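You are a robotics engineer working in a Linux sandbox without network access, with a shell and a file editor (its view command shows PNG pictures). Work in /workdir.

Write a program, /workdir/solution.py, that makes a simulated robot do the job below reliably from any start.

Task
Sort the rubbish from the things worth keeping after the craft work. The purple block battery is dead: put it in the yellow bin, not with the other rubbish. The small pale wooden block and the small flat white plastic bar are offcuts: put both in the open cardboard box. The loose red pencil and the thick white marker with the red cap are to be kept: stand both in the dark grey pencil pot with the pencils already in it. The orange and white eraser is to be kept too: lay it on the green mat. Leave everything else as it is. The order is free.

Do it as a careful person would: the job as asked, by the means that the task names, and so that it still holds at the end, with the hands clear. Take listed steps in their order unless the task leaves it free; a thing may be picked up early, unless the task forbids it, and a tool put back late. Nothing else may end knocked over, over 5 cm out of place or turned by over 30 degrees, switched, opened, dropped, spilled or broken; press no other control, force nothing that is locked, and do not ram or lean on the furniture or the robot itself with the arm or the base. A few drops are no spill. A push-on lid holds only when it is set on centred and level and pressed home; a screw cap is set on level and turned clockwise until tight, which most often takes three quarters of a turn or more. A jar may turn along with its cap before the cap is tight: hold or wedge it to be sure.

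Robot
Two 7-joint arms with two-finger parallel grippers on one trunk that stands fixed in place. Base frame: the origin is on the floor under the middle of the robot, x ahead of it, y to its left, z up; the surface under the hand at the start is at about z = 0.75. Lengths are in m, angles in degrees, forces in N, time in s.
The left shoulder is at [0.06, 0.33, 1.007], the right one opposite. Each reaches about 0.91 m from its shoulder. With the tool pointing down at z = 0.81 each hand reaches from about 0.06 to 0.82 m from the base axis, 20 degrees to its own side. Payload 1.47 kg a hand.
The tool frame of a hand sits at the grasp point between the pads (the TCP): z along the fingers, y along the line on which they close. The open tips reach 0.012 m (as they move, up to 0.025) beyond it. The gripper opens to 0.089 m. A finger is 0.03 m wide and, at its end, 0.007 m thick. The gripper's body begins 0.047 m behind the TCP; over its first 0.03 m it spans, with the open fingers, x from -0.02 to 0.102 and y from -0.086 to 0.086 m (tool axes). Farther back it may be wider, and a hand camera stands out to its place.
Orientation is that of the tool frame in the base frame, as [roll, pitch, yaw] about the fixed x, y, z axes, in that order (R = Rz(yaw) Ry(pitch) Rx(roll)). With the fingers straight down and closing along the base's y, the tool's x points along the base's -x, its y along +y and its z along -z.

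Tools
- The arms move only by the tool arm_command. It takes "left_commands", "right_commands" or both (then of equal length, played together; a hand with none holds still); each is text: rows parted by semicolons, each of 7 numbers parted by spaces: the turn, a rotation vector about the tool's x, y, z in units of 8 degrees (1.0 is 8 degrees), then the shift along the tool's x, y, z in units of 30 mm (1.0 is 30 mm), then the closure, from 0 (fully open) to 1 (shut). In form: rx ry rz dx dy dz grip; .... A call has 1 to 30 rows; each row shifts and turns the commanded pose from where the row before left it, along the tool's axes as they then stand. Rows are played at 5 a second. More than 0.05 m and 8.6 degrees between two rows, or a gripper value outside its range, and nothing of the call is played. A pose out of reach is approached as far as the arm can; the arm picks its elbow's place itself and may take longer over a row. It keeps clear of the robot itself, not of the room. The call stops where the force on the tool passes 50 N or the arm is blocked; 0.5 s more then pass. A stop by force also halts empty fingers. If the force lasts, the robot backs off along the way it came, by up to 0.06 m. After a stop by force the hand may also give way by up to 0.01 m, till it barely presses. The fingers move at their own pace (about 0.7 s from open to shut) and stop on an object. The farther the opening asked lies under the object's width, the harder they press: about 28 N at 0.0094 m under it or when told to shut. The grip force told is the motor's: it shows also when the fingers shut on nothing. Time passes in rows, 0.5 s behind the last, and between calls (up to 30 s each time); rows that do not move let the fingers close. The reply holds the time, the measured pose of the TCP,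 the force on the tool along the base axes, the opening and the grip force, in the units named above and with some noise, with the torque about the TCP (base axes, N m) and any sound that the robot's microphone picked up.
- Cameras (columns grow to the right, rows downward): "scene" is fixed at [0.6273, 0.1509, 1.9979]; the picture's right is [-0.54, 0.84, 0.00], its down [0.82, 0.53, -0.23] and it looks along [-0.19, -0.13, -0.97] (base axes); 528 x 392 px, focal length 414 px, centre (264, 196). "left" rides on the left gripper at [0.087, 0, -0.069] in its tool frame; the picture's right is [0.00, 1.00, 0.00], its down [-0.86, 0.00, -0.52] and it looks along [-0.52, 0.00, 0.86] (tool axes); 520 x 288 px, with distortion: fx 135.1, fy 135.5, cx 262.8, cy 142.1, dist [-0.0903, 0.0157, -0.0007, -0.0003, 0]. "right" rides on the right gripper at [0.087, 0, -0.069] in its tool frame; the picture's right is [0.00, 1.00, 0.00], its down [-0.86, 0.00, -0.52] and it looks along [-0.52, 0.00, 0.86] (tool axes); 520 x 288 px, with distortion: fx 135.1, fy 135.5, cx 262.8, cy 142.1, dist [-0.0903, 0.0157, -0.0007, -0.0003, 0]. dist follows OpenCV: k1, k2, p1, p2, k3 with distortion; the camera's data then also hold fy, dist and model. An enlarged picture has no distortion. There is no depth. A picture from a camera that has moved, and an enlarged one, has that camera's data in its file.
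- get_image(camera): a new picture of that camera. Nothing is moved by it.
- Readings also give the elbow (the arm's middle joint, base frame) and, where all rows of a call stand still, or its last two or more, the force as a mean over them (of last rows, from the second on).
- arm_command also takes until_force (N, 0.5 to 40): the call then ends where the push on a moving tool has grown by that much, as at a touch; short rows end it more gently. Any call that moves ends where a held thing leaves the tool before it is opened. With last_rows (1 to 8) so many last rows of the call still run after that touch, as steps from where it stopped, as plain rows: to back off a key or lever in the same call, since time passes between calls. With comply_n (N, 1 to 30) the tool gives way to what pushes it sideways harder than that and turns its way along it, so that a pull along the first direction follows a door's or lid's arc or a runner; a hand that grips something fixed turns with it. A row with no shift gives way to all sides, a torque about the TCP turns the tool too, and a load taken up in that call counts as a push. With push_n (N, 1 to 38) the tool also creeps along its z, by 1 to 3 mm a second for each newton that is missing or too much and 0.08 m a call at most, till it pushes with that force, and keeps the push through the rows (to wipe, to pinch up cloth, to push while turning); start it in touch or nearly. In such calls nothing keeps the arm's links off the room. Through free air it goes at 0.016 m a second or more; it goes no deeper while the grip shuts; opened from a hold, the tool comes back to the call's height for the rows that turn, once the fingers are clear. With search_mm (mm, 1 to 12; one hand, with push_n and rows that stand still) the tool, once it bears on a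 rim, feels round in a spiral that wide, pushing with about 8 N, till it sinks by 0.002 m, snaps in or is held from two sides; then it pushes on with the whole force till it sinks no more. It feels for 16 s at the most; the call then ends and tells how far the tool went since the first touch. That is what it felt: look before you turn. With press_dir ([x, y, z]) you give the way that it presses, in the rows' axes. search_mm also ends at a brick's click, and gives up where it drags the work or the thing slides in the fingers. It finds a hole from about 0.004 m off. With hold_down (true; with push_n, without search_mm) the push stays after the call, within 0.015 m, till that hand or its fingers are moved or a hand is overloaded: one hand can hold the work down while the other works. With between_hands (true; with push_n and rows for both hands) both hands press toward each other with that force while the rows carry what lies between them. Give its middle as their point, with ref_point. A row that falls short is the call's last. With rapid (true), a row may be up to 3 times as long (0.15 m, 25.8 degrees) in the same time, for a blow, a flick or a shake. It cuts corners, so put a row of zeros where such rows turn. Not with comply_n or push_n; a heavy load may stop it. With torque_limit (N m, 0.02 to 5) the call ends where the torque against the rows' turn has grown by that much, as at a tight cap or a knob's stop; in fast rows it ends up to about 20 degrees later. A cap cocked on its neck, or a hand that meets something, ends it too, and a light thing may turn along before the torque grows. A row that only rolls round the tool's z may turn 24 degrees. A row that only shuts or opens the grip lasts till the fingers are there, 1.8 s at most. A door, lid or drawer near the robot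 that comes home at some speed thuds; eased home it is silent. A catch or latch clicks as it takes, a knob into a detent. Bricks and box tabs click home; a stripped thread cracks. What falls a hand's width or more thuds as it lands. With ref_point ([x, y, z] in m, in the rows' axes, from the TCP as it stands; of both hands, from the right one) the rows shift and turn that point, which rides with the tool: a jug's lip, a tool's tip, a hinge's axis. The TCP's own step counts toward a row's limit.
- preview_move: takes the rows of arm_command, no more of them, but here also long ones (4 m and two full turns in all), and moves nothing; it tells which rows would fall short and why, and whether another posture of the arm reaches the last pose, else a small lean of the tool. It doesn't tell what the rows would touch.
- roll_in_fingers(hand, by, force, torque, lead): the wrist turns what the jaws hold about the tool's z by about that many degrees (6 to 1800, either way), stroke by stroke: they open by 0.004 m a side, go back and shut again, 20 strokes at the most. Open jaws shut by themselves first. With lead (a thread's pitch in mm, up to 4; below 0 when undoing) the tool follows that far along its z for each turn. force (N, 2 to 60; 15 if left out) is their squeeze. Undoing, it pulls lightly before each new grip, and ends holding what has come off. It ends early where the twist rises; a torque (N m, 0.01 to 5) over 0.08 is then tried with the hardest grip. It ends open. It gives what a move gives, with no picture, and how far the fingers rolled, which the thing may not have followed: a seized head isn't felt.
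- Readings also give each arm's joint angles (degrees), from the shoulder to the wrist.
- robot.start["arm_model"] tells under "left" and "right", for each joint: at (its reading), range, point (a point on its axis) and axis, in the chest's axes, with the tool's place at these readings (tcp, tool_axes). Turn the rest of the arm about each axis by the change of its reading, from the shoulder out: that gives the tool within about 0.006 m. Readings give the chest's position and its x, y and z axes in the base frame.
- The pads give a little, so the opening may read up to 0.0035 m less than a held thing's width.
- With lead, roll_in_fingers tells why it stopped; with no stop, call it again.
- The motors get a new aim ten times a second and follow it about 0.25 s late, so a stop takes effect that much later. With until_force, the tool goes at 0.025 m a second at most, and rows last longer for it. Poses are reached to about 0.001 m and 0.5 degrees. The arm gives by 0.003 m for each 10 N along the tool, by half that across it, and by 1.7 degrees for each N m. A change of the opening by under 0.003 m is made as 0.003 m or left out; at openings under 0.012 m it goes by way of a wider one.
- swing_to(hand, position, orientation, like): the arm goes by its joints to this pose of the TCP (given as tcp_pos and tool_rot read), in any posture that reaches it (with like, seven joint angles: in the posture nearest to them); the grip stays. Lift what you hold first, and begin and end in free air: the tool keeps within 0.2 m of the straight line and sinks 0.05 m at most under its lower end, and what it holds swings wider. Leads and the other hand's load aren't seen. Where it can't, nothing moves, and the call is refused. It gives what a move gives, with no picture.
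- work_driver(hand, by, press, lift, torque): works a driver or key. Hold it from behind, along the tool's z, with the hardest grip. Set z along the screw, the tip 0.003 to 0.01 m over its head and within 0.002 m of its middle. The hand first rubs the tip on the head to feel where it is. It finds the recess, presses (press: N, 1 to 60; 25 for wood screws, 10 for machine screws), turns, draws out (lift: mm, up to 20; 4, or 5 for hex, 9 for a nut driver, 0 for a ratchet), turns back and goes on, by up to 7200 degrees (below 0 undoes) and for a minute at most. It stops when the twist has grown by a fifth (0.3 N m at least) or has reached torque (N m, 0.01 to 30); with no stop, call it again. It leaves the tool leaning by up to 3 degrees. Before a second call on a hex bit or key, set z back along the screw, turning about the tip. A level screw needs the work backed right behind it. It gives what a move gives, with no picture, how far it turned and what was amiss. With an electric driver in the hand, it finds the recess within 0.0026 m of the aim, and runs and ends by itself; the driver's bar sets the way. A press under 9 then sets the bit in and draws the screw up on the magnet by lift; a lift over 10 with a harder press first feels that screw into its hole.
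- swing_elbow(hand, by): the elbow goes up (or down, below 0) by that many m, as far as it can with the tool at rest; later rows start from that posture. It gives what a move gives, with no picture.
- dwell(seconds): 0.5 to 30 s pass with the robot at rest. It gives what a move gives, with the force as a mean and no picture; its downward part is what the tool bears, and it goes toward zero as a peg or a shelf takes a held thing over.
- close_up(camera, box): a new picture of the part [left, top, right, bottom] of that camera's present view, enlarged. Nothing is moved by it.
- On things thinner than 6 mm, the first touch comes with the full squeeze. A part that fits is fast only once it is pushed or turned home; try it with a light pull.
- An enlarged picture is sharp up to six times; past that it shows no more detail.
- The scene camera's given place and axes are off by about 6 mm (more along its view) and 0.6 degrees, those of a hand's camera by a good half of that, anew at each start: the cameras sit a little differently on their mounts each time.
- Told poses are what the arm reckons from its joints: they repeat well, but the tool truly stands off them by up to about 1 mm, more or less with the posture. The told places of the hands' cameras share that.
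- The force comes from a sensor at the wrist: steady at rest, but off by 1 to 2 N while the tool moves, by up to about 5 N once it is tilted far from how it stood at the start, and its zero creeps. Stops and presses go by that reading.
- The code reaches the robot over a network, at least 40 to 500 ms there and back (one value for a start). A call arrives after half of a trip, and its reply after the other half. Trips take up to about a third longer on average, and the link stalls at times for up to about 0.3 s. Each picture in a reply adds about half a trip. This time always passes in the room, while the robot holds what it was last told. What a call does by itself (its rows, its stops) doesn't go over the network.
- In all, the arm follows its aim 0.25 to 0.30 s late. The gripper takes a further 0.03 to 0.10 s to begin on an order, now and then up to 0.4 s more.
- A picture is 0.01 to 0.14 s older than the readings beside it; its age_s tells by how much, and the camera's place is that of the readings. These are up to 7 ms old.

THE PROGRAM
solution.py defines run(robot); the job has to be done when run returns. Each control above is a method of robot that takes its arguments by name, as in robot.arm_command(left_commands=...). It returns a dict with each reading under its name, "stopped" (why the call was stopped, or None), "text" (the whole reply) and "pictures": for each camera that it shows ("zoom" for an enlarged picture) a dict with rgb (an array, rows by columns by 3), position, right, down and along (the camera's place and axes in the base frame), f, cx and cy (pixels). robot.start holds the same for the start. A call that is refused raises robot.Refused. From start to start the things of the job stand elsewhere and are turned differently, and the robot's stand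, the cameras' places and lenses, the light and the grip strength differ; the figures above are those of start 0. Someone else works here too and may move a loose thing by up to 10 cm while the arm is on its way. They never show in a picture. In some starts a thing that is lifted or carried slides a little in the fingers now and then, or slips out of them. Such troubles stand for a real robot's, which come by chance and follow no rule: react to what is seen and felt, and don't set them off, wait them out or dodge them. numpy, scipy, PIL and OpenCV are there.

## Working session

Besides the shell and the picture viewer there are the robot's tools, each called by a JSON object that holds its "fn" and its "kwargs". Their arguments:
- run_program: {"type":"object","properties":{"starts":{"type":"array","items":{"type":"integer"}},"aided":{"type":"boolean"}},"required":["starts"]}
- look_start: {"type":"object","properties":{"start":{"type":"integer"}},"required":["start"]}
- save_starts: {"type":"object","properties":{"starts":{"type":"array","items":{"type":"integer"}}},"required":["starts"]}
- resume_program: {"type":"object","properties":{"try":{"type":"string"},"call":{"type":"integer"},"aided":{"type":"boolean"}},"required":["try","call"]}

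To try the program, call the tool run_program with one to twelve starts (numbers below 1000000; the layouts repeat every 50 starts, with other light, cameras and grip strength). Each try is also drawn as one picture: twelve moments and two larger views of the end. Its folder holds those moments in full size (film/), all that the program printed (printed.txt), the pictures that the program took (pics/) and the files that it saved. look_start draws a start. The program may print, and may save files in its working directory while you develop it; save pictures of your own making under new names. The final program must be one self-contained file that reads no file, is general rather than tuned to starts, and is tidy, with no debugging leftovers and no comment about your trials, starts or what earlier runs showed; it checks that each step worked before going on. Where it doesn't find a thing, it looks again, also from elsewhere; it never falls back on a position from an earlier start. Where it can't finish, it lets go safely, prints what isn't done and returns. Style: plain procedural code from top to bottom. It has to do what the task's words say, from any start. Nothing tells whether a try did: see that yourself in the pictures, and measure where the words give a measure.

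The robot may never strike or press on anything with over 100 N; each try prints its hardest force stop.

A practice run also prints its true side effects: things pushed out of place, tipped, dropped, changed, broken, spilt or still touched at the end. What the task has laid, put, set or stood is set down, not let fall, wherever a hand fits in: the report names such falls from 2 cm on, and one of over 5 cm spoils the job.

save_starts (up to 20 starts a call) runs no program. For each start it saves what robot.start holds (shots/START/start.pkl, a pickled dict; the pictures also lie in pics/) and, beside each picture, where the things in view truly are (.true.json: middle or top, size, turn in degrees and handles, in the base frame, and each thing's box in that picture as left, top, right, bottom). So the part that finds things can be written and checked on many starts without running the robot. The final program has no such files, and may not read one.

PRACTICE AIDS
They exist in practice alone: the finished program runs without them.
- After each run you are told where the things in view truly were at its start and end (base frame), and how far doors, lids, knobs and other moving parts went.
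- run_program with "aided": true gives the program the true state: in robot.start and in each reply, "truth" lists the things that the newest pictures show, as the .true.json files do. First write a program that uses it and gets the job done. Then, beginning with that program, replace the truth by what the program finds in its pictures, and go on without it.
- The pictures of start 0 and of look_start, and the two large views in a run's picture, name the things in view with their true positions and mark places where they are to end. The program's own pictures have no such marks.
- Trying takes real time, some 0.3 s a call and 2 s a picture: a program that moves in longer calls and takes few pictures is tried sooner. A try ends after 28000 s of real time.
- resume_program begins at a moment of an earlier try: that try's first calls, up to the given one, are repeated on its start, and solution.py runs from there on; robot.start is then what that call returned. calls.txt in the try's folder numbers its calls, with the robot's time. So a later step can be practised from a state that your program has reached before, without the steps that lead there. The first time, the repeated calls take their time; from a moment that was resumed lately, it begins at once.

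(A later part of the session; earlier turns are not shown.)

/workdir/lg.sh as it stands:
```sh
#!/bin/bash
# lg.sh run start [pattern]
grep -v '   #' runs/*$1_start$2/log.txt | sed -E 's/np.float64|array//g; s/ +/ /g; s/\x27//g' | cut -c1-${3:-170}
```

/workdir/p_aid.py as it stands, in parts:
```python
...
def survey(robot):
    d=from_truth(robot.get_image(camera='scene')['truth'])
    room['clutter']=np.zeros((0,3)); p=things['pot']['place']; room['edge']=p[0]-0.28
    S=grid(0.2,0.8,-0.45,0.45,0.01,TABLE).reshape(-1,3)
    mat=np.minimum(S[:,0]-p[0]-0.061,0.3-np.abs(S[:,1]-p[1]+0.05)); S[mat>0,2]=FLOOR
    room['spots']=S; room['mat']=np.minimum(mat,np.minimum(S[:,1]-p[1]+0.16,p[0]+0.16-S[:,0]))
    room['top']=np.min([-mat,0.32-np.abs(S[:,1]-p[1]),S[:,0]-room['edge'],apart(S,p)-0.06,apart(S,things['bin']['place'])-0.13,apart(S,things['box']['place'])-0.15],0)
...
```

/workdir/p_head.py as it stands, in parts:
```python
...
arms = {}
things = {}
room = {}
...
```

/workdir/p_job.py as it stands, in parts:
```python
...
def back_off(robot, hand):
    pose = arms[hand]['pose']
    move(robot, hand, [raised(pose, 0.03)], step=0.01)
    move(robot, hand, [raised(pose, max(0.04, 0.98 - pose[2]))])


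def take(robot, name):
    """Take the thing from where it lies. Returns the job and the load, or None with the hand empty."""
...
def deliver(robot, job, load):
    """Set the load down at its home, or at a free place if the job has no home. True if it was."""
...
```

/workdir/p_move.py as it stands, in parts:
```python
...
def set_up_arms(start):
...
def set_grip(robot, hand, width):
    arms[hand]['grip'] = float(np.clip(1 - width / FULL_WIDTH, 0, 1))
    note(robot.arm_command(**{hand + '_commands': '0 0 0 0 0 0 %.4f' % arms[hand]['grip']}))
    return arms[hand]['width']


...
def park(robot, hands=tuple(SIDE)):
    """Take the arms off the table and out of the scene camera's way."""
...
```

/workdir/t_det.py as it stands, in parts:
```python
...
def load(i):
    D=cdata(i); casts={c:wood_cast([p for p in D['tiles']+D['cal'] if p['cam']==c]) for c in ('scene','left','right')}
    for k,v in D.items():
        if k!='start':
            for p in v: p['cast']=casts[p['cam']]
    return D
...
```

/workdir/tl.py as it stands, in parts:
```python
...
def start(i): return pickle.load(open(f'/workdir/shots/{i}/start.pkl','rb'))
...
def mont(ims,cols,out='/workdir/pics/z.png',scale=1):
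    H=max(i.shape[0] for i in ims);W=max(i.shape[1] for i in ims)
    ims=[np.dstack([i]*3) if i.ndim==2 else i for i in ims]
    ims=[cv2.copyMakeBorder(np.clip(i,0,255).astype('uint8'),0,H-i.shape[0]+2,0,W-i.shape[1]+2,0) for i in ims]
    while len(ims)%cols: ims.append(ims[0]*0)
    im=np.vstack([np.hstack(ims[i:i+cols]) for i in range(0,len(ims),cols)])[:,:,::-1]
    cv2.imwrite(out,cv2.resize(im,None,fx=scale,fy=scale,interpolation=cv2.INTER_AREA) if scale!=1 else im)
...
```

```bash
cd /workdir && for i in 1 5; do echo == $i; ./lg.sh 011 $i 130 | grep -v -E ' (grip|goal) '; done; for i in 0 2 3 4; do echo == $i; ./lg.sh 011 $i 130 | grep -E 'MOVED|REFUSED|fail|cpu'; done; grep -h -v 'force on the tool chang' runs/011_start*/log.txt | grep -E "stopped|\{" | sed -E 's/ +/ /g; s/q \[.*ez//' | cut -c1-330
```

```text
== 1
 13.6 job battery right [ 0.236 0.021 0.8054 -123. 0. 0. ] (3, 0, 0) 0.048 home
 63.9 lowered battery 0.0009 0.0264
 78.6 job bar left [ 0.6 0.25 0.7796 90. 0. 0. ] (2, 0, 0) 0.038 home
 126.9 lowered bar 0.0027 0.016
 136.7 job block left [ 0.2694 -0.1572 0.7796 194. 15. 0. ] (0, 15, 0) 0.04 home
 215.1 lowered block 0.0001 0.018
 225.7 job eraser left [ 0.3654 0.0485 0.7765 151. 0. 0. ] (2, 0, 0) 0.044 home
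 268.9 lowered eraser -0.0001 0.022
 283.8 job marker right [ 0.499 -0.106 0.7766 -115. 0. 0. ] (2, 0, 0) 0.042 relay
 317.9 MOVED marker pen [0.321, 0.0, 0.963] 90.0 -> [0.324, -0.007, 0.758] 88.0 36 hand 0.12
 317.9 lowered marker 0.1032 0.0
 321.9 deliver failed marker 0.0
 336.0 job marker left [ 0.3265 0.0633 0.78 88. 55. 0. ] (0, 55, 0) 0.042 home
 388.1 MOVED marker pen [0.324, -0.007, 0.788] 89.0 -> [0.328, 0.042, 0.758] 86.0 52 hand 0.14
 394.9 deliver failed marker 0.0
 408.4 job marker left [ 0.3329 0.1112 0.78 86. 55. 0. ] (0, 55, 0) 0.042 home
 459.2 lowered marker 0.0521 0.0176
 487.9 lowered marker 0.0007 0.0176
 489.5 MOVED marker pen [0.461, 0.105, 0.822] -16.0 -> [0.458, 0.106, 0.821] -165.0 90 hand 0.08
 491.6 MOVED marker pen [0.458, 0.106, 0.821] -165.0 -> [0.458, 0.106, 0.821] -139.0 90 hand 0.11
 502.2 job pencil left [ 0.33 0.255 0.7764 132. 0. 0. ] (0, 0, 0) 0.03 relay
 526.1 MOVED blunt pencil [0.33, 0.255, 0.784] 132.0 -> [0.316, 0.242, 0.753] 129.0 60 hand 0.14
 526.1 deliver failed pencil 0.0
 540.4 job pencil left [ 0.316 0.242 0.7744 129. 0. 0. ] (0, 0, 0) 0.03 relay
 579.5 lowered pencil -0.0026 0.008
 594.2 job pencil left [ 0.2618 0.0166 0.7759 165. 55. 0. ] (0, 55, 0) 0.03 home
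 656.0 lowered pencil 0.0778 0.0072
 677.5 lowered pencil 0.0784 0.0072
 704.1 lowered pencil 0.0005 0.0072
 705.5 MOVED blunt pencil [0.499, 0.114, 0.836] -111.0 -> [0.499, 0.115, 0.823] -109.0 90 hand 0.08
 707.6 MOVED blunt pencil [0.499, 0.115, 0.823] -109.0 -> [0.499, 0.115, 0.823] -144.0 90 hand 0.11
 717.0 cpu 155.0897
== 5
 12.3 job battery right [ 0.31 -0.045 0.8056 -114. 0. 0. ] (0, 0, 0) 0.04 home
 61.3 lowered battery 0.0041 0.0177
 72.8 job bar left [ 0.65 0.25 0.7796 90. 0. 0. ] (2, 0, 0) 0.038 home
 107.9 MOVED acrylic bar [0.343, 0.37, 0.955] 11.0 -> [0.343, 0.367, 0.758] 12.0 0 hand 0.12
 107.9 lowered bar 0.1033 0.0
 111.2 deliver failed bar 0.0
 122.3 job bar left [ 0.343 0.367 0.7826 192. 0. 0. ] (2, 0, 0) 0.028 home
 162.0 lowered bar 0.0031 0.0161
 173.0 job block left [ 0.3948 -0.0528 0.7796 177. 15. 0. ] (0, 15, 0) 0.04 home
 235.7 lowered block -0.0002 0.0179
 248.4 job eraser left [ 0.371 -0.132 0.7765 266. 0. 0. ] (2, 0, 0) 0.044 home
 286.7 MOVED block battery [0.375, -0.314, 0.778] -125.0 -> [0.835, 0.395, 0.774] -78.0 0 hand 0.22
 288.3 MOVED block battery [0.835, 0.395, 0.774] -78.0 -> [0.375, -0.314, 0.778] -125.0 0 hand 0.67
 288.3 MOVED block battery [0.375, -0.314, 0.778] -125.0 -> [0.835, 0.395, 0.774] -78.0 0 hand 0.22
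 288.3 lowered eraser -0.0001 0.0221
 289.3 MOVED block battery [0.835, 0.395, 0.774] -78.0 -> [0.375, -0.314, 0.778] -125.0 0 hand 0.67
 289.3 MOVED block battery [0.375, -0.314, 0.778] -125.0 -> [0.835, 0.395, 0.774] -78.0 0 hand 0.22
 291.2 MOVED block battery [0.835, 0.395, 0.774] -78.0 -> [0.375, -0.314, 0.778] -125.0 0 hand 0.67
 291.2 MOVED block battery [0.375, -0.314, 0.778] -125.0 -> [0.835, 0.395, 0.774] -78.0 0 hand 0.22
 293.2 MOVED block battery [0.835, 0.395, 0.774] -78.0 -> [0.375, -0.314, 0.778] -125.0 0 hand 0.70
 298.2 job marker right [ 0.512 -0.059 0.7766 -276. 0. 0. ] (0, 0, 0) 0.042 relay
 334.8 lowered marker -0.0001 0.0163
 345.2 job marker right [ 0.282 -0.0272 0.778 -165. 55. 0. ] (0, 55, 0) 0.042 home
 399.0 lowered marker 0.0775 0.0205
 417.7 lowered marker 0.0776 0.0205
 431.2 MOVED glued pencil [0.777, 0.132, 0.762] 9.0 -> [0.781, 0.098, 0.762] 9.0 90 hand 0.38
 436.9 lowered marker 0.0516 0.0205
 457.2 MOVED pencil pot [0.53, 0.1, 0.797] -90.0 -> [0.532, 0.099, 0.797] -90.0 0 hand 0.13
 458.9 lowered marker 0.0001 0.0205
 459.9 MOVED marker pen [0.535, 0.08, 0.835] -75.0 -> [0.537, 0.08, 0.822] 29.0 90 hand 0.09
 471.8 job pencil left [ 0.315 0.159 0.7764 171. 0. 0. ] (2, 0, 0) 0.03 relay
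 505.9 lowered pencil 0.0021 0.0069
 517.6 job pencil right [ 0.3681 -0.0531 0.7759 -60. 55. 0. ] (0, 55, 0) 0.03 home
 554.3 MOVED glued pencil [0.781, 0.098, 0.762] 9.0 -> [0.777, 0.132, 0.762] 9.0 90 hand 0.41
 563.9 lowered pencil 0.0008 0.008
 575.2 cpu 128.9707
== 0
 234.3 MOVED block battery [0.376, -0.338, 0.778] 148.0 -> [0.835, 0.395, 0.774] -78.0 0 hand 0.22
 236.2 MOVED block battery [0.835, 0.395, 0.774] -78.0 -> [0.376, -0.338, 0.778] 148.0 0 hand 0.69
 236.2 MOVED block battery [0.376, -0.338, 0.778] 148.0 -> [0.835, 0.395, 0.774] -78.0 0 hand 0.22
 237.3 MOVED block battery [0.835, 0.395, 0.774] -78.0 -> [0.376, -0.338, 0.778] 148.0 0 hand 0.69
 237.3 MOVED block battery [0.376, -0.338, 0.778] 148.0 -> [0.835, 0.395, 0.774] -78.0 0 hand 0.22
 239.1 MOVED block battery [0.835, 0.395, 0.774] -78.0 -> [0.376, -0.338, 0.778] 148.0 0 hand 0.69
 239.1 MOVED block battery [0.376, -0.338, 0.778] 148.0 -> [0.835, 0.395, 0.774] -78.0 0 hand 0.22
 241.2 MOVED block battery [0.835, 0.395, 0.774] -78.0 -> [0.376, -0.338, 0.778] 148.0 0 hand 0.72
 416.5 MOVED blunt pencil [0.551, 0.115, 0.835] 145.0 -> [0.551, 0.115, 0.823] -177.0 90 hand 0.08
 430.5 cpu 96.7848
== 2
 228.7 MOVED block battery [0.348, -0.38, 0.778] 95.0 -> [0.835, 0.395, 0.774] -78.0 0 hand 0.22
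 230.3 MOVED block battery [0.835, 0.395, 0.774] -78.0 -> [0.348, -0.38, 0.778] 95.0 0 hand 0.74
 230.3 MOVED block battery [0.348, -0.38, 0.778] 95.0 -> [0.835, 0.395, 0.774] -78.0 0 hand 0.21
 231.6 MOVED block battery [0.835, 0.395, 0.774] -78.0 -> [0.348, -0.38, 0.778] 95.0 0 hand 0.74
 231.6 MOVED block battery [0.348, -0.38, 0.778] 95.0 -> [0.835, 0.395, 0.774] -78.0 0 hand 0.21
 233.6 MOVED block battery [0.835, 0.395, 0.774] -78.0 -> [0.348, -0.38, 0.778] 95.0 0 hand 0.74
 233.6 MOVED block battery [0.348, -0.38, 0.778] 95.0 -> [0.835, 0.395, 0.774] -78.0 0 hand 0.22
 235.9 MOVED block battery [0.835, 0.395, 0.774] -78.0 -> [0.348, -0.38, 0.778] 95.0 0 hand 0.77
 329.1 MOVED pencil pot [0.53, 0.1, 0.797] -90.0 -> [0.528, 0.104, 0.797] -87.0 0 hand 0.11
 446.7 MOVED marker pen [0.53, 0.107, 0.822] 29.0 -> [0.53, 0.107, 0.822] 45.0 89 hand 0.11
 471.3 MOVED marker pen [0.53, 0.107, 0.822] 45.0 -> [0.53, 0.105, 0.822] -34.0 90 hand 0.08
 484.2 cpu 56.9979
== 3
 271.7 MOVED marker pen [0.509, 0.057, 0.821] 78.0 -> [0.509, 0.057, 0.821] 74.0 90 hand 0.08
 335.8 MOVED blunt pencil [0.55, 0.067, 0.837] 177.0 -> [0.55, 0.067, 0.823] -117.0 90 hand 0.08
 345.1 cpu 66.5287
== 4
 276.8 MOVED block battery [0.42, -0.425, 0.778] 64.0 -> [0.885, 0.345, 0.774] -78.0 0 hand 0.22
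 278.9 MOVED block battery [0.885, 0.345, 0.774] -78.0 -> [0.42, -0.425, 0.778] 64.0 0 hand 0.73
 278.9 MOVED block battery [0.42, -0.425, 0.778] 64.0 -> [0.885, 0.345, 0.774] -78.0 0 hand 0.22
 280.2 MOVED block battery [0.885, 0.345, 0.774] -78.0 -> [0.42, -0.425, 0.778] 64.0 0 hand 0.73
 280.2 MOVED block battery [0.42, -0.425, 0.778] 64.0 -> [0.885, 0.345, 0.774] -78.0 0 hand 0.22
 282.4 MOVED block battery [0.885, 0.345, 0.774] -78.0 -> [0.42, -0.425, 0.778] 64.0 0 hand 0.73
 390.4 deliver failed pencil 0.0
 520.0 MOVED blunt pencil [0.599, 0.064, 0.836] -173.0 -> [0.6, 0.065, 0.823] 152.0 90 hand 0.08
 531.8 cpu 108.3704
 317.9 #112 r [0.3201 0.0008 0.8793] w 0.0 F [0.2, 0.1, 0.1]  1.3019 stopped in row 11 (right hand): the held thing left the tool; the commanded pose is now the measured one {'heard': 'thud', 'stopped in row 11 (right hand)': 'the held thing left the tool; the commanded pose is now the measured one'}
 388.1 #133 l [0.3258 0.0642 0.9001] w 0.0 F [0.1, 0.1, 0.5]  1.302 stopped in row 5 (left hand): the held thing left the tool; the commanded pose is now the measured one {'stopped in row 5 (left hand)': 'the held thing left the tool; the commanded pose is now the measured one'}
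 526.1 #189 l [0.3306 0.2552 0.8871] w 0.0 F [0.2, -0.4, 0.4]  1.281 stopped in row 3 (left hand): the held thing left the tool; the commanded pose is now the measured one {'stopped in row 3 (left hand)': 'the held thing left the tool; the commanded pose is now the measured one'}
 388.1 #138 l [0.3563 0.1088 0.7805] w 0.0041 F [-1.1, 0.5, 3.3]  1.2959 stopped in row 1 (left hand): the force on the tool passed its limit at 50 N (the readings are from after the stop); the commanded pose is now the measured one {'stops so far': '1, the hardest at 50 N', 'stopped in row 1 (left hand)': 'the force on the tool
 390.4 #139 l [0.3559 0.1095 0.8097] w 0.0 F [-0.1, 0.4, 0.1]  1.3009 {'stops so far': '1, the hardest at 50 N'}
 391.8 #140 l [0.3559 0.1095 0.8097] w 0.0127 F [0.0, 0.3, 0.1]  1.3009 {'stops so far': '1, the hardest at 50 N'}
 393.9 #141 l [0.3558 0.1095 0.8397] w 0.0127 F [-0.2, 0.2, -0.2]  1.304 {'stops so far': '1, the hardest at 50 N'}
 396.1 #142 l [0.3556 0.109 0.9797] w 0.0127 F [-0.1, 0.5, -0.1]  1.3011 {'stops so far': '1, the hardest at 50 N'}
 397.6 #143 l [0.3562 0.1088 1.0007] w 0.0127 F [-0.2, 0.3, -0.1]  1.2999 {'stops so far': '1, the hardest at 50 N'}
 400.8 #144 l [0.4128 0.4958 1.0249] w 0.0127 F [0.0, 0.1, 0.0]  1.3029 {'stops so far': '1, the hardest at 50 N'}
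 403.9 #145 l [0.0808 0.7396 1.0506] w 0.0127 F [-0.2, 0.2, 0.1]  1.304 {'stops so far': '1, the hardest at 50 N'}
 406.3 #146 l [0.0797 0.7401 1.0493] w 0.0127 F [0.1, -0.1, 0.1]  1.3039 {'stops so far': '1, the hardest at 50 N'}
 410.7 #148 l [0.4252 0.5095 1.0245] w 0.0127 F [-0.2, 0.2, -0.1]  1.304 {'stops so far': '1, the hardest at 50 N'}
 413.0 #149 l [0.3922 0.1001 0.9997] w 0.0127 F [0.0, -0.2, 0.1]  1.3041 {'stops so far': '1, the hardest at 50 N'}
 415.1 #150 l [0.3939 0.1013 0.8447] w 0.03 F [-0.1, 0.4, -0.3]  1.3009 {'stops so far': '1, the hardest at 50 N'}
 417.9 #153 l [0.3919 0.1008 0.8343] w 0.03 F [-0.1, 0.3, 0.1]  1.3 {'stops so far': '1, the hardest at 50 N'}
 421.2 #154 l [0.3934 0.1002 0.7866] w 0.03 F [-0.3, 0.1, 0.2]  1.2911 {'stops so far': '1, the hardest at 50 N'}
 424.5 #156 l [0.3924 0.1013 0.7764] w 0.03 F [-0.1, 0.7, 0.2]  1.2881 {'stops so far': '1, the hardest at 50 N'}
 426.1 #157 l [0.3924 0.1012 0.7764] w 0.0081 F [-0.1, 0.5, -0.1]  1.2881 {'stops so far': '1, the hardest at 50 N'}
 428.2 #158 l [0.3924 0.1011 0.8065] w 0.0081 F [0.0, 0.0, -0.1]  1.296 {'stops so far': '1, the hardest at 50 N'}
 433.1 #159 l [ 0.4076 -0.0601 0.9801] w 0.0081 F [0.2, 0.5, 0.8]  1.2869 {'stops so far': '1, the hardest at 50 N'}
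 442.1 #160 l [ 0.4065 -0.0578 0.7897] w 0.0081 F [0.0, 0.3, 0.1]  1.2518 {'stops so far': '1, the hardest at 50 N'}
 445.6 #162 l [ 0.4082 -0.0593 0.7759] w 0.0167 F [-0.2, 0.6, 0.1]  1.2469 {'stops so far': '1, the hardest at 50 N'}
 447.8 #163 l [ 0.4081 -0.059 0.8062] w 0.0167 F [0.0, 0.2, 0.3]  1.2581 {'stops so far': '1, the hardest at 50 N'}
 450.2 #164 l [ 0.4087 -0.0592 0.9799] w 0.0167 F [0.3, 0.5, 0.0]  1.287 {'stops so far': '1, the hardest at 50 N'}
 451.7 #165 l [ 0.4082 -0.0597 1. ] w 0.0167 F [0.1, 0.4, 0.2]  1.2879 {'stops so far': '1, the hardest at 50 N'}
 454.9 #166 l [0.5003 0.485 1.025 ] w 0.0167 F [0.1, 0.0, 0.3]  1.3021 {'stops so far': '1, the hardest at 50 N'}
 458.0 #167 l [0.0807 0.74 1.05 ] w 0.0167 F [-0.1, 0.4, 0.2]  1.3041 {'stops so far': '1, the hardest at 50 N'}
 460.4 #168 l [0.0796 0.7405 1.0501] w 0.0167 F [-0.1, 0.3, 0.2]  1.3041 {'stops so far': '1, the hardest at 50 N'}
 469.9 #170 r [ 0.4403 -0.5184 1.0251] w 0.0292 F [0.4, -0.6, 0.5]  1.2969 {'stops so far': '1, the hardest at 50 N'}
 472.3 #171 r [ 0.4213 -0.0819 0.9998] w 0.0292 F [0.1, -0.6, 0.4]  1.2961 {'stops so far': '1, the hardest at 50 N'}
 474.4 #172 r [ 0.4205 -0.0821 0.8461] w 0.0292 F [0.2, -0.6, 0.5]  1.265 {'stops so far': '1, the hardest at 50 N'}
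 477.3 #175 r [ 0.4209 -0.0824 0.8359] w 0.0292 F [0.1, -0.4, 0.5]  1.2608 {'stops so far': '1, the hardest at 50 N'}
 480.7 #176 r [ 0.4213 -0.0825 0.7877] w 0.0292 F [0.3, -0.9, 0.4]  1.2412 {'stops so far': '1, the hardest at 50 N'}
 484.1 #178 r [ 0.422 -0.0814 0.7778] w 0.0292 F [-0.1, -0.5, 0.7]  1.236 {'stops so far': '1, the hardest at 50 N'}
 485.7 #179 r [ 0.422 -0.0814 0.7778] w 0.0081 F [0.2, -0.4, 0.5]  1.236 {'stops so far': '1, the hardest at 50 N'}
 487.9 #180 r [ 0.4214 -0.0814 0.8076] w 0.0081 F [0.4, -0.6, 0.3]  1.2499 {'stops so far': '1, the hardest at 50 N'}
 496.7 #181 r [ 0.4218 -0.0816 0.9002] w 0.0081 F [0.3, -0.3, 0.4]  1.281 {'stops so far': '1, the hardest at 50 N'}
 504.5 #183 r [0.5503 0.0123 1.0496] w 0.0081 F [0.0, -0.5, 0.4]  1.2301 {'stops so far': '1, the hardest at 50 N'}
 507.7 #184 r [0.5917 0.0432 1.0495] w 0.0081 F [0.1, -0.6, 0.2]  1.2689 {'stops so far': '1, the hardest at 50 N'}
 516.6 #188 r [0.5913 0.042 0.908 ] w 0.0081 F [0.0, -0.4, 0.4]  1.2388 {'stops so far': '1, the hardest at 50 N'}
 518.6 #189 r [0.5912 0.0423 0.8959] w 0.0081 F [0.1, -0.6, 0.3]  1.235 {'stops so far': '1, the hardest at 50 N'}
 520.0 #190 r [0.5913 0.0423 0.896 ] w 0.0167 F [0.0, -0.8, 0.4]  1.235 {'stops so far': '1, the hardest at 50 N'}
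 522.1 #191 r [0.5914 0.043 0.9257] w 0.0167 F [0.2, -0.3, 0.2]  1.2439 {'stops so far': '1, the hardest at 50 N'}
 523.9 #192 r [0.5912 0.0423 0.98 ] w 0.0167 F [0.1, -0.2, 0.3]  1.2589 {'stops so far': '1, the hardest at 50 N'}
 526.4 #193 r [ 0.535 -0.5635 1.0253] w 0.0167 F [-0.1, -0.4, 0.3]  1.275 {'stops so far': '1, the hardest at 50 N'}
 529.5 #194 r [ 0.0819 -0.7405 1.0496] w 0.0167 F [0.1, -0.5, -0.1]  1.3039 {'stops so far': '1, the hardest at 50 N'}
 531.8 #195 r [ 0.0786 -0.7397 1.0502] w 0.0167 F [0.0, -0.2, 0.8]  1.304 {'stops so far': '1, the hardest at 50 N'}
 107.9 #44 l [0.3423 0.3697 0.8818] w 0.0 F [0.4, 0.0, 0.4]  1.2859 stopped in row 10 (left hand): the held thing left the tool; the commanded pose is now the measured one {'heard': 'thud', 'stopped in row 10 (left hand)': 'the held thing left the tool; the commanded pose is now the measured one'}
```

```bash
cd /workdir && cat > lg.sh <<'E'
#!/bin/bash
# lg.sh run start [width]        -> events;  lg.sh run start t0 t1 -> all lines between the times
f=$(ls runs/*$1_start$2/log.txt)
tidy() { sed -E "s/np.float64|array//g; s/ \{'st.*//; s/stopped in row [0-9]+ \([a-z ]*\): /STOP /; s/the force on the tool changed.*/touch/; s/; the commanded.*//; s/q \[.*\] ez [0-9.]*//; s/ +/ /g; s/\x27//g"; }
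if [ -z "$4" ]; then grep -v '   #' $f | tidy | cut -c1-${3:-150}; else awk -v a=$3 -v b=$4 '$1>=a && $1<=b' $f | tidy | cut -c1-150; fi
E
./lg.sh 011 4 380 388.2; echo; ./lg.sh 011 1 300 318; ./lg.sh 011 1 355 388.2;  ./lg.sh 011 1 425 488;  ./lg.sh 011 1 515 527; ./lg.sh 011 1 612 704.2 | grep -v ' #[0-9]'; echo;  ./lg.sh 011 5 88 108; ./lg.sh 011 5 362 400
```

```text
 383.2 #135 l [0.3564 0.1097 0.7911] w 0.0308 F [0.1, 0.3, 0.0] 
 385.0 #136 l [0.3561 0.109 0.7783] w 0.0308 F [-0.2, 0.9, 0.8] STOP touch
 386.6 #137 l [0.3562 0.109 0.7791] w 0.0308 F [-0.2, 0.1, -0.3] 
 388.1 #138 l [0.3563 0.1088 0.7805] w 0.0041 F [-1.1, 0.5, 3.3] STOP the force on the tool passed its limit at 50 N (the readings are from after the 
 388.1 # truth blunt pencil [0.359, 0.113, 0.753] -37.0 -> [0.363, 0.119, 0.754] -37.0 95 hand 0.03
 388.1 grip pencil dz 0.0017 width 0.0041

 300.6 #106 r [ 0.4988 -0.1057 0.7889] w 0.0416 F [0.2, 0.1, 0.3] 
 302.6 #107 r [ 0.5006 -0.1069 0.7741] w 0.0416 F [0.1, 0.1, 0.5] STOP touch
 304.2 #108 r [ 0.5002 -0.1069 0.7761] w 0.0416 F [0.1, 0.0, 0.2] 
 305.7 #109 r [ 0.5002 -0.1069 0.7761] w 0.0168 F [0.1, 0.0, 0.2] 
 305.7 # truth marker pen [0.499, -0.106, 0.759] 65.0 -> [0.501, -0.107, 0.759] 65.0 2 hand 0.02
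 305.7 grip marker dz -0.0005 width 0.0168
 307.8 #110 r [ 0.5005 -0.1071 0.8061] w 0.0168 F [0.1, 0.0, -0.2] 
 307.8 # truth marker pen [0.501, -0.107, 0.759] 65.0 -> [0.502, -0.107, 0.789] 65.0 2 hand 0.02
 307.8 goal marker [ 0.32 -0.0003 0.7761 -90. 0.1 0. ] worth 0.0156
 313.1 #111 r [0.3201 0.0001 0.9801] w 0.0164 F [0.2, 0.0, -0.2] 
 313.1 # truth marker pen [0.502, -0.107, 0.789] 65.0 -> [0.321, 0.0, 0.963] 90.0 1 hand 0.02
 317.9 #112 r [0.3201 0.0008 0.8793] w 0.0 F [0.2, 0.1, 0.1] STOP the held thing left the tool
 317.9 MOVED marker pen [0.321, 0.0, 0.963] 90.0 -> [0.324, -0.007, 0.758] 88.0 36 hand 0.12
 317.9 lowered marker 0.1032 0.0
 362.0 #123 l [0.4272 0.4716 1.0241] w 0.0312 F [-0.1, 0.3, 0.7] 
 364.5 #124 l [0.3258 0.0631 1.0002] w 0.0312 F [0.2, 0.3, 0.6] 
 366.6 #125 l [0.3265 0.0637 0.8492] w 0.042 F [0.1, 0.1, 0.6] 
 369.5 #128 l [0.3263 0.0635 0.8405] w 0.042 F [0.2, 0.2, 0.7] 
 372.7 #129 l [0.3269 0.0627 0.7921] w 0.042 F [0.2, 0.1, 0.6] 
 374.7 #130 l [0.3257 0.0631 0.7797] w 0.042 F [0.1, 0.2, 0.7] 
 376.2 #131 l [0.326 0.0631 0.7799] w 0.0196 F [0.1, 0.1, 0.5] 
 376.2 grip marker dz -0.0001 width 0.0196
 378.4 #132 l [0.3261 0.0636 0.8097] w 0.0196 F [0.0, 0.0, 0.3] 
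 378.4 # truth marker pen [0.324, -0.007, 0.758] 89.0 -> [0.324, -0.007, 0.788] 89.0 36 hand 0.07
 378.4 goal marker [ 0.4829 0.0996 0.8906 168. -35.1 0. ] worth -0.0126 drop 0.0000 clear 0.0054 spare -0.0091
 388.1 #133 l [0.3258 0.0642 0.9001] w 0.0 F [0.1, 0.1, 0.5] STOP the held thing left the tool
 388.1 MOVED marker pen [0.324, -0.007, 0.788] 89.0 -> [0.328, 0.042, 0.758] 86.0 52 hand 0.14
 426.6 #148 l [0.3325 0.1112 0.8404] w 0.042 F [0.4, 0.0, 0.6] 
 429.9 #149 l [0.333 0.1104 0.7916] w 0.042 F [0.4, 0.1, 0.8] 
 431.8 #150 l [0.3329 0.1113 0.7806] w 0.042 F [0.4, 0.0, 0.9] 
 433.9 #151 l [0.3329 0.1112 0.7807] w 0.0176 F [0.4, -0.2, 1.1] 
 433.9 grip marker dz 0.0007 width 0.0176
 436.0 #152 l [0.3325 0.1114 0.8102] w 0.0176 F [0.4, 0.2, 0.3] 
 436.0 # truth marker pen [0.328, 0.041, 0.758] 86.0 -> [0.328, 0.042, 0.787] 86.0 54 hand 0.07
 436.0 goal marker [ 0.481 0.0773 0.8979 90. -34.9 0. ] worth -0.0150 drop 0.0070 clear 0.0048 spare -0.0096
 446.2 #153 l [0.3334 0.111 0.9002] w 0.0176 F [0.5, 0.0, 0.4] 
 446.2 # truth marker pen [0.328, 0.042, 0.787] 86.0 -> [0.329, 0.041, 0.877] 86.0 54 hand 0.07
 452.0 #155 l [0.4803 0.0767 1.0495] w 0.0176 F [0.2, 0.1, 0.2] 
 452.0 # truth marker pen [0.329, 0.041, 0.877] 86.0 -> [0.481, 0.099, 0.979] -114.0 90 hand 0.07
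 459.2 #159 l [0.4807 0.077 0.95 ] w 0.0176 F [0.5, 0.5, 0.7] STOP touch
 459.2 # truth marker pen [0.481, 0.099, 0.979] -113.0 -> [0.481, 0.1, 0.88] -91.0 91 hand 0.07
 459.2 lowered marker 0.0521 0.0176
 461.3 #160 l [0.4799 0.0767 0.9809] w 0.0176 F [0.0, 0.0, -0.1] 
 461.3 # truth marker pen [0.481, 0.1, 0.88] -91.0 -> [0.48, 0.1, 0.911] -83.0 91 hand 0.07
 462.9 #161 l [0.4816 0.0772 0.99 ] w 0.0176 F [0.2, 0.0, 0.1] 
 462.9 # truth marker pen [0.48, 0.1, 0.911] -83.0 -> [0.482, 0.101, 0.92] -83.0 91 hand 0.07
 462.9 goal marker [ 0.4846 0.097 0.8909 162. -34.9 0. ] worth -0.0154 drop 0.0000 clear 0.0054 spare -0.0105
 472.2 #162 l [0.4816 0.0772 0.9899] w 0.0176 F [0.0, 0.1, 0.0] 
 476.9 #164 l [0.4839 0.096 1.0502] w 0.0176 F [0.2, 0.1, 0.2] 
 476.9 # truth marker pen [0.482, 0.101, 0.92] -83.0 -> [0.462, 0.104, 0.98] -40.0 90 hand 0.07
 486.0 #168 l [0.4844 0.097 0.9036] w 0.0176 F [0.2, 0.1, 0.1] 
 486.0 # truth marker pen [0.462, 0.104, 0.98] -40.0 -> [0.461, 0.106, 0.833] -27.0 91 hand 0.07
 487.9 #169 l [0.4848 0.0972 0.8916] w 0.0176 F [0.3, 0.4, 0.5] STOP touch
 487.9 # truth marker pen [0.461, 0.106, 0.833] -27.0 -> [0.461, 0.105, 0.822] -16.0 92 hand 0.07
 487.9 lowered marker 0.0007 0.0176
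 516.6 #184 l [0.3298 0.2551 0.7877] w 0.0296 F [0.1, -0.1, 0.6] 
 518.5 #185 l [0.3307 0.2549 0.7752] w 0.03 F [-0.1, 0.7, 1.7] STOP touch
 520.1 #186 l [0.3304 0.2549 0.7762] w 0.0296 F [0.2, 0.1, 0.3] 
 521.6 #187 l [0.3303 0.255 0.7762] w 0.008 F [0.2, 0.2, 0.4] 
 521.6 grip pencil dz -0.0002 width 0.008
 523.7 #188 l [0.3307 0.2543 0.8061] w 0.008 F [0.2, 0.0, 0.3] 
 523.7 # truth blunt pencil [0.33, 0.255, 0.754] 132.0 -> [0.33, 0.255, 0.784] 132.0 0 hand 0.02
 523.7 goal pencil [ 0.3202 -0.0001 0.7762 165. 0.1 0. ] worth 0.0156
 526.1 #189 l [0.3306 0.2552 0.8871] w 0.0 F [0.2, -0.4, 0.4] STOP the held thing left the tool
 526.1 MOVED blunt pencil [0.33, 0.255, 0.784] 132.0 -> [0.316, 0.242, 0.753] 129.0 60 hand 0.14
 526.1 deliver failed pencil 0.0
 631.6 grip pencil dz 0.0019 width 0.008
 633.7 # truth blunt pencil [0.32, 0.001, 0.754] 165.0 -> [0.32, 0.001, 0.783] 165.0 60 hand 0.07
 633.7 goal pencil [ 0.4929 0.0922 0.896 78. -35.1 0. ] worth 0.0064 drop 0.0140 clear 0.0043 spare 0.0022
 642.6 # truth blunt pencil [0.32, 0.001, 0.783] 165.0 -> [0.32, 0.001, 0.876] 165.0 60 hand 0.06
 649.6 # truth blunt pencil [0.32, 0.001, 0.875] 165.0 -> [0.499, 0.118, 0.991] -112.0 91 hand 0.07
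 656.0 # truth blunt pencil [0.499, 0.118, 0.991] -112.0 -> [0.498, 0.118, 0.913] -93.0 92 hand 0.07
 656.0 lowered pencil 0.0778 0.0072
 658.1 # truth blunt pencil [0.498, 0.118, 0.913] -93.0 -> [0.498, 0.118, 0.944] -94.0 92 hand 0.07
 659.6 # truth blunt pencil [0.498, 0.118, 0.944] -94.0 -> [0.498, 0.118, 0.953] -83.0 92 hand 0.07
 659.6 goal pencil [ 0.495 0.0957 0.896 90. -35.1 0. ] worth 0.0026 drop 0.0140 clear 0.0050 spare -0.0003
 671.3 # truth blunt pencil [0.498, 0.118, 0.953] -83.0 -> [0.495, 0.122, 0.989] -79.0 92 hand 0.07
 677.5 # truth blunt pencil [0.495, 0.122, 0.989] -80.0 -> [0.494, 0.123, 0.914] -71.0 92 hand 0.07
 677.5 lowered pencil 0.0784 0.0072
 679.7 # truth blunt pencil [0.494, 0.123, 0.914] -71.0 -> [0.495, 0.123, 0.944] -71.0 92 hand 0.07
 681.2 # truth blunt pencil [0.495, 0.123, 0.944] -71.0 -> [0.494, 0.123, 0.954] -71.0 92 hand 0.07
 681.2 goal pencil [ 0.4881 0.0888 0.896 66. -35.1 0. ] worth -0.0002 drop 0.0140 clear 0.0040 spare -0.0011
 693.2 # truth blunt pencil [0.494, 0.123, 0.954] -72.0 -> [0.499, 0.113, 0.989] -99.0 92 hand 0.07
 702.2 # truth blunt pencil [0.499, 0.114, 0.989] -99.0 -> [0.5, 0.113, 0.848] -123.0 91 hand 0.07
 704.1 # truth blunt pencil [0.5, 0.113, 0.848] -123.0 -> [0.499, 0.114, 0.836] -111.0 92 hand 0.07
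 704.1 lowered pencil 0.0005 0.0072

 89.4 #37 l [0.6508 0.25 0.7763] w 0.038 F [-0.3, 0.0, 1.1] STOP touch
 90.7 #38 l [0.6504 0.2502 0.7786] w 0.0384 F [0.1, -0.1, 0.2] 
 91.7 #39 l [0.6504 0.2502 0.7785] w 0.0161 F [0.1, 0.1, 0.2] 
 91.7 grip bar dz -0.0011 width 0.0161
 93.6 #40 l [0.6508 0.2499 0.8084] w 0.0161 F [0.1, 0.0, 0.1] 
 93.6 # truth acrylic bar [0.651, 0.25, 0.756] -90.0 -> [0.651, 0.25, 0.786] -90.0 1 hand 0.02
 93.6 goal bar [ 0.3424 0.3702 0.7785 191. -0.2 0. ] worth 0.0160 drop 0.0000
 103.1 #41 l [0.3427 0.3696 0.9786] w 0.0161 F [0.1, 0.0, 0.2] 
 103.1 # truth acrylic bar [0.651, 0.25, 0.786] -90.0 -> [0.343, 0.37, 0.955] 11.0 1 hand 0.02
 107.9 #44 l [0.3423 0.3697 0.8818] w 0.0 F [0.4, 0.0, 0.4] STOP the held thing left the tool
 107.9 MOVED acrylic bar [0.343, 0.37, 0.955] 11.0 -> [0.343, 0.367, 0.758] 12.0 0 hand 0.12
 107.9 lowered bar 0.1033 0.0
 363.1 #145 r [ 0.3643 -0.5876 1.0338] w 0.0255 F [0.2, 0.4, -0.2] 
 364.9 #146 r [ 0.444 -0.2842 1.0162] w 0.0255 F [0.2, 0.5, -0.3] 
 367.6 #147 r [ 0.2819 -0.0277 1.0002] w 0.0255 F [-0.1, -0.2, -0.4] 
 369.5 #148 r [ 0.2813 -0.0272 0.8481] w 0.0416 F [-0.2, -0.1, -0.3] 
 371.1 #151 r [ 0.2822 -0.0266 0.8375] w 0.0416 F [-0.1, -0.1, -0.2] 
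 374.0 #152 r [ 0.282 -0.0275 0.7906] w 0.0416 F [0.0, -0.1, -0.3] 
 375.7 #153 r [ 0.2822 -0.0276 0.776 ] w 0.0416 F [-0.5, -0.2, 0.6] STOP touch
 376.9 #154 r [ 0.2824 -0.0277 0.778 ] w 0.0416 F [-0.1, -0.3, -0.3] 
 378.2 #155 r [ 0.2824 -0.0277 0.778 ] w 0.0205 F [-0.2, -0.2, -0.2] 
 378.2 grip marker dz 0.0 width 0.0205
 380.0 #156 r [ 0.282 -0.0277 0.8078] w 0.0205 F [0.0, 0.0, -0.7] 
 380.0 # truth marker pen [0.35, -0.009, 0.759] -165.0 -> [0.35, -0.009, 0.789] -165.0 0 hand 0.07
 380.0 goal marker [ 0.5231 0.0943 0.9046 -222. -34.8 0. ] worth -0.0056 drop 0.0140 clear 0.0051 spare -0.0024
 389.4 #157 r [ 0.2825 -0.0275 0.9003] w 0.0205 F [-0.2, 0.0, -0.8] 
 389.4 # truth marker pen [0.35, -0.009, 0.789] -165.0 -> [0.35, -0.009, 0.881] -165.0 0 hand 0.07
 394.8 #159 r [0.5231 0.094 1.0504] w 0.0205 F [0.0, -0.7, -0.5] 
 394.8 # truth marker pen [0.35, -0.009, 0.881] -165.0 -> [0.508, 0.108, 0.981] -53.0 92 hand 0.07
 399.0 #163 r [0.5225 0.0952 0.9821] w 0.0205 F [0.0, -0.8, 0.4] STOP touch
 399.0 # truth marker pen [0.508, 0.109, 0.981] -54.0 -> [0.507, 0.109, 0.912] -43.0 92 hand 0.07
 399.0 lowered marker 0.0775 0.0205
```

```bash
cd /workdir && cat > p_tmp.py <<'E'

def run(robot):
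    room.update(jams=[], pens=[]); 
    st=dict(robot.start); 
    set_up_arms(dict(st, arm_model=ARM)); robot.start.update(pictures=PICS, **{k:S0[k] for k in ('left_tool_rot','left_tcp_pos','right_tool_rot','right_tcp_pos')})
    arms['left']['pose'][3]=191; arms['right']['pose'][3]=-267
    set_grip(robot,'left',0.02); back_off(robot,'left'); park(robot); survey(robot)
    old=dict(things['bar'])
    taken=take(robot,'bar')
    things['ghost']=dict(old,size=(0.06,0.06,0.03))
    deliver(robot,*taken); park(robot)
S0=pickle.load(open('/workdir/shots/5/start.pkl','rb')); ARM=S0['arm_model']; PICS=S0['pictures']
E
(cat p_head.py p_aid.py p_move.py p_job.py; echo 'import pickle'; cat p_tmp.py p_dev.py) > solution.py
```

```text
(no output)
```

{"fn": "resume_program", "kwargs": {"try": "011_start5", "call": 44, "aided": true}}

```text
start 5: the program ran to its end; ended at 168 s after 28 calls; force stops 0; side effects: acrylic bar was dropped, not set down; acrylic bar was let fall 11 cm into its place; picture: runs/012_start5/film.png
truly, at the start (base frame, m): block battery middle [0.31, -0.045, 0.774], turned -114.0 degrees; used battery bin middle [0.364, -0.331, 0.812], turned 55.0 degrees; beech block middle [0.379, -0.052, 0.754], turned 177.0 degrees; open cardboard box middle [0.372, 0.376, 0.82], turned -79.0 degrees; acrylic bar middle [0.65, 0.25, 0.755], turned -90.0 degrees; eraser middle [0.371, -0.132, 0.756], turned 86.0 degrees; craft mat middle [0.816, 0.05, 0.751], turned -90.0 degrees; blunt pencil middle [0.315, 0.159, 0.753], turned -9.0 degrees; pencil pot middle [0.53, 0.1, 0.797], turned -90.0 degrees; marker pen middle [0.512, -0.059, 0.759], turned 84.0 degrees; pencil middle [0.518, 0.117, 0.831], turned 153.0 degrees;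 pencil middle [0.517, 0.097, 0.82], turned -132.0 degrees; pencil middle [0.526, 0.082, 0.828], turned -76.0 degrees; pencil middle [0.535, 0.115, 0.825], turned 107.0 degrees; pencil middle [0.545, 0.088, 0.83], turned -13.0 degrees; pencil middle [0.55, 0.102, 0.83], turned 38.0 degrees
truly, at the end (base frame, m): block battery middle [0.375, -0.314, 0.778], turned -125.0 degrees; used battery bin middle [0.364, -0.331, 0.813], turned 55.0 degrees; beech block middle [0.379, -0.052, 0.754], turned 177.0 degrees; open cardboard box middle [0.372, 0.376, 0.82], turned -79.0 degrees; acrylic bar middle [0.343, 0.368, 0.758], turned 12.0 degrees; eraser middle [0.371, -0.132, 0.756], turned 86.0 degrees; craft mat middle [0.816, 0.05, 0.751], turned -90.0 degrees; blunt pencil middle [0.315, 0.159, 0.753], turned -9.0 degrees; pencil pot middle [0.53, 0.1, 0.797], turned -90.0 degrees; marker pen middle [0.512, -0.059, 0.759], turned 84.0 degrees
truly, parts that move: glue gun trigger slides from 0 (shut) to 10 (open) mm: -0 at the start, -0 to -0 on the way, -0 at the end
```

```bash
cd /workdir && ./lg.sh 012 5 | tail; cat runs/012_start5/printed.txt | tail -3; ./lg.sh 012 5 125 170 | tail -22
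```

```text
 118.5 job bar left [ 0.343 0.367 0.7826 192. 0. 0. ] (2, 0, 0) 0.028 home
 138.6 grip bar dz -0.0009 width 0.0161
 140.5 deliver failed bar 0.0161
 157.0 lowered bar -0.0012 0.0161
 168.0 cpu 8.7197
 136.3 #15 l [0.3433 0.3666 0.7805] w 0.0281 F [0.0, -0.1, 1.0] STOP touch
 137.6 #16 l [0.3433 0.3668 0.7818] w 0.0281 F [0.1, 0.0, 0.2] 
 138.6 #17 l [0.3433 0.3668 0.7817] w 0.0161 F [0.1, 0.0, 0.2] 
 138.6 grip bar dz -0.0009 width 0.0161
 140.5 #18 l [0.3429 0.3665 0.812 ] w 0.0161 F [0.0, -0.1, -0.1] 
 140.5 # truth acrylic bar [0.343, 0.367, 0.759] 13.0 -> [0.343, 0.367, 0.789] 13.0 0 hand 0.02
 140.5 deliver failed bar 0.0161
 147.0 #19 l [0.3438 0.3677 0.9801] w 0.0161 F [0.1, 0.0, 0.1] 
 147.0 # truth acrylic bar [0.343, 0.367, 0.789] 13.0 -> [0.343, 0.368, 0.957] 12.0 0 hand 0.02
 155.5 #20 l [0.3432 0.3678 0.7931] w 0.0161 F [0.0, 0.1, 0.3] 
 155.5 # truth acrylic bar [0.343, 0.368, 0.957] 12.0 -> [0.343, 0.368, 0.77] 12.0 0 hand 0.02
 157.0 #21 l [0.3436 0.3676 0.7814] w 0.0161 F [0.2, 0.1, 0.7] STOP touch
 157.0 # truth acrylic bar [0.343, 0.368, 0.77] 12.0 -> [0.343, 0.368, 0.759] 12.0 0 hand 0.02
 157.0 lowered bar -0.0012 0.0161
 158.1 #22 l [0.3433 0.3676 0.7814] w 0.0253 F [0.0, 0.1, 0.2] 
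 159.9 #23 l [0.3429 0.3675 0.8113] w 0.0253 F [0.1, 0.1, 0.1] 
 162.0 #24 l [0.3435 0.3677 0.9798] w 0.0253 F [0.2, 0.1, 0.1] 
 163.2 #25 l [0.3443 0.3674 0.9998] w 0.0253 F [0.0, 0.0, 0.2] 
 165.0 #26 l [0.2954 0.5868 1.0251] w 0.0253 F [0.2, -0.1, 0.1] 
 166.8 #27 l [0.0797 0.7398 1.0503] w 0.0253 F [-0.1, -0.2, 0.4] 
 168.0 #28 l [0.0805 0.7399 1.0495] w 0.0253 F [0.2, -0.1, 0.3] 
 168.0 cpu 8.7197
```

```bash
cd /workdir && sed -i 's/size=(0.06,0.06,0.03)/size=(0.03,0.016,0.02)/' p_tmp.py && (cat p_head.py p_aid.py p_move.py p_job.py; echo 'import pickle'; cat p_tmp.py p_dev.py) > solution.py
```

```text
(no output)
```

{"fn": "resume_program", "kwargs": {"try": "011_start5", "call": 44, "aided": true}}

```text
start 5: the program ran to its end; ended at 176 s after 31 calls; force stops 0; side effects: none; picture: runs/013_start5/film.png
truly, at the start (base frame, m): block battery middle [0.31, -0.045, 0.774], turned -114.0 degrees; used battery bin middle [0.364, -0.331, 0.812], turned 55.0 degrees; beech block middle [0.379, -0.052, 0.754], turned 177.0 degrees; open cardboard box middle [0.372, 0.376, 0.82], turned -79.0 degrees; acrylic bar middle [0.65, 0.25, 0.755], turned -90.0 degrees; eraser middle [0.371, -0.132, 0.756], turned 86.0 degrees; craft mat middle [0.816, 0.05, 0.751], turned -90.0 degrees; blunt pencil middle [0.315, 0.159, 0.753], turned -9.0 degrees; pencil pot middle [0.53, 0.1, 0.797], turned -90.0 degrees; marker pen middle [0.512, -0.059, 0.759], turned 84.0 degrees; pencil middle [0.518, 0.117, 0.831], turned 153.0 degrees; pencil middle [0.517, 0.097, 0.82], turned -132.0 degrees; pencil middle [0.526, 0.082, 0.828], turned -76.0 degrees; pencil middle [0.535, 0.115, 0.825], turned 107.0 degrees; pencil middle [0.545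, 0.088, 0.83], turned -13.0 degrees; pencil middle [0.55, 0.102, 0.83], turned 38.0 degrees
truly, at the end (base frame, m): block battery middle [0.375, -0.314, 0.778], turned -125.0 degrees; used battery bin middle [0.364, -0.331, 0.813], turned 55.0 degrees; beech block middle [0.379, -0.052, 0.754], turned 177.0 degrees; open cardboard box middle [0.372, 0.376, 0.82], turned -79.0 degrees; acrylic bar middle [0.401, 0.382, 0.758], turned -154.0 degrees; eraser middle [0.371, -0.132, 0.756], turned 86.0 degrees; craft mat middle [0.816, 0.05, 0.751], turned -90.0 degrees; blunt pencil middle [0.315, 0.159, 0.753], turned -9.0 degrees; pencil pot middle [0.53, 0.1, 0.797], turned -90.0 degrees; marker pen middle [0.512, -0.059, 0.759], turned 84.0 degrees
```

```bash
cd /workdir && python3 - <<'E'
from tl import *
P=pickle.load(open('runs/011_start2/pics.pkl','rb'))
ims=[]
for p in P:
    if p['pic'] is None: print(p['kind'],p['name'],None); continue
    im=p['pic']['rgb'].copy(); s=300/im.shape[0]; s=min(s,380/im.shape[1]); im=cv2.resize(im,None,fx=s,fy=s,interpolation=cv2.INTER_AREA)
    cv2.putText(im,p['kind']+' '+p['name']+' %dx%d f%d'%(*p['pic']['rgb'].shape[:2],p['pic']['f']),(3,12),0,0.4,(255,0,255)); ims.append(im)
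print(len(ims)); mont(ims[:24],5)
E
```

```text
20
```

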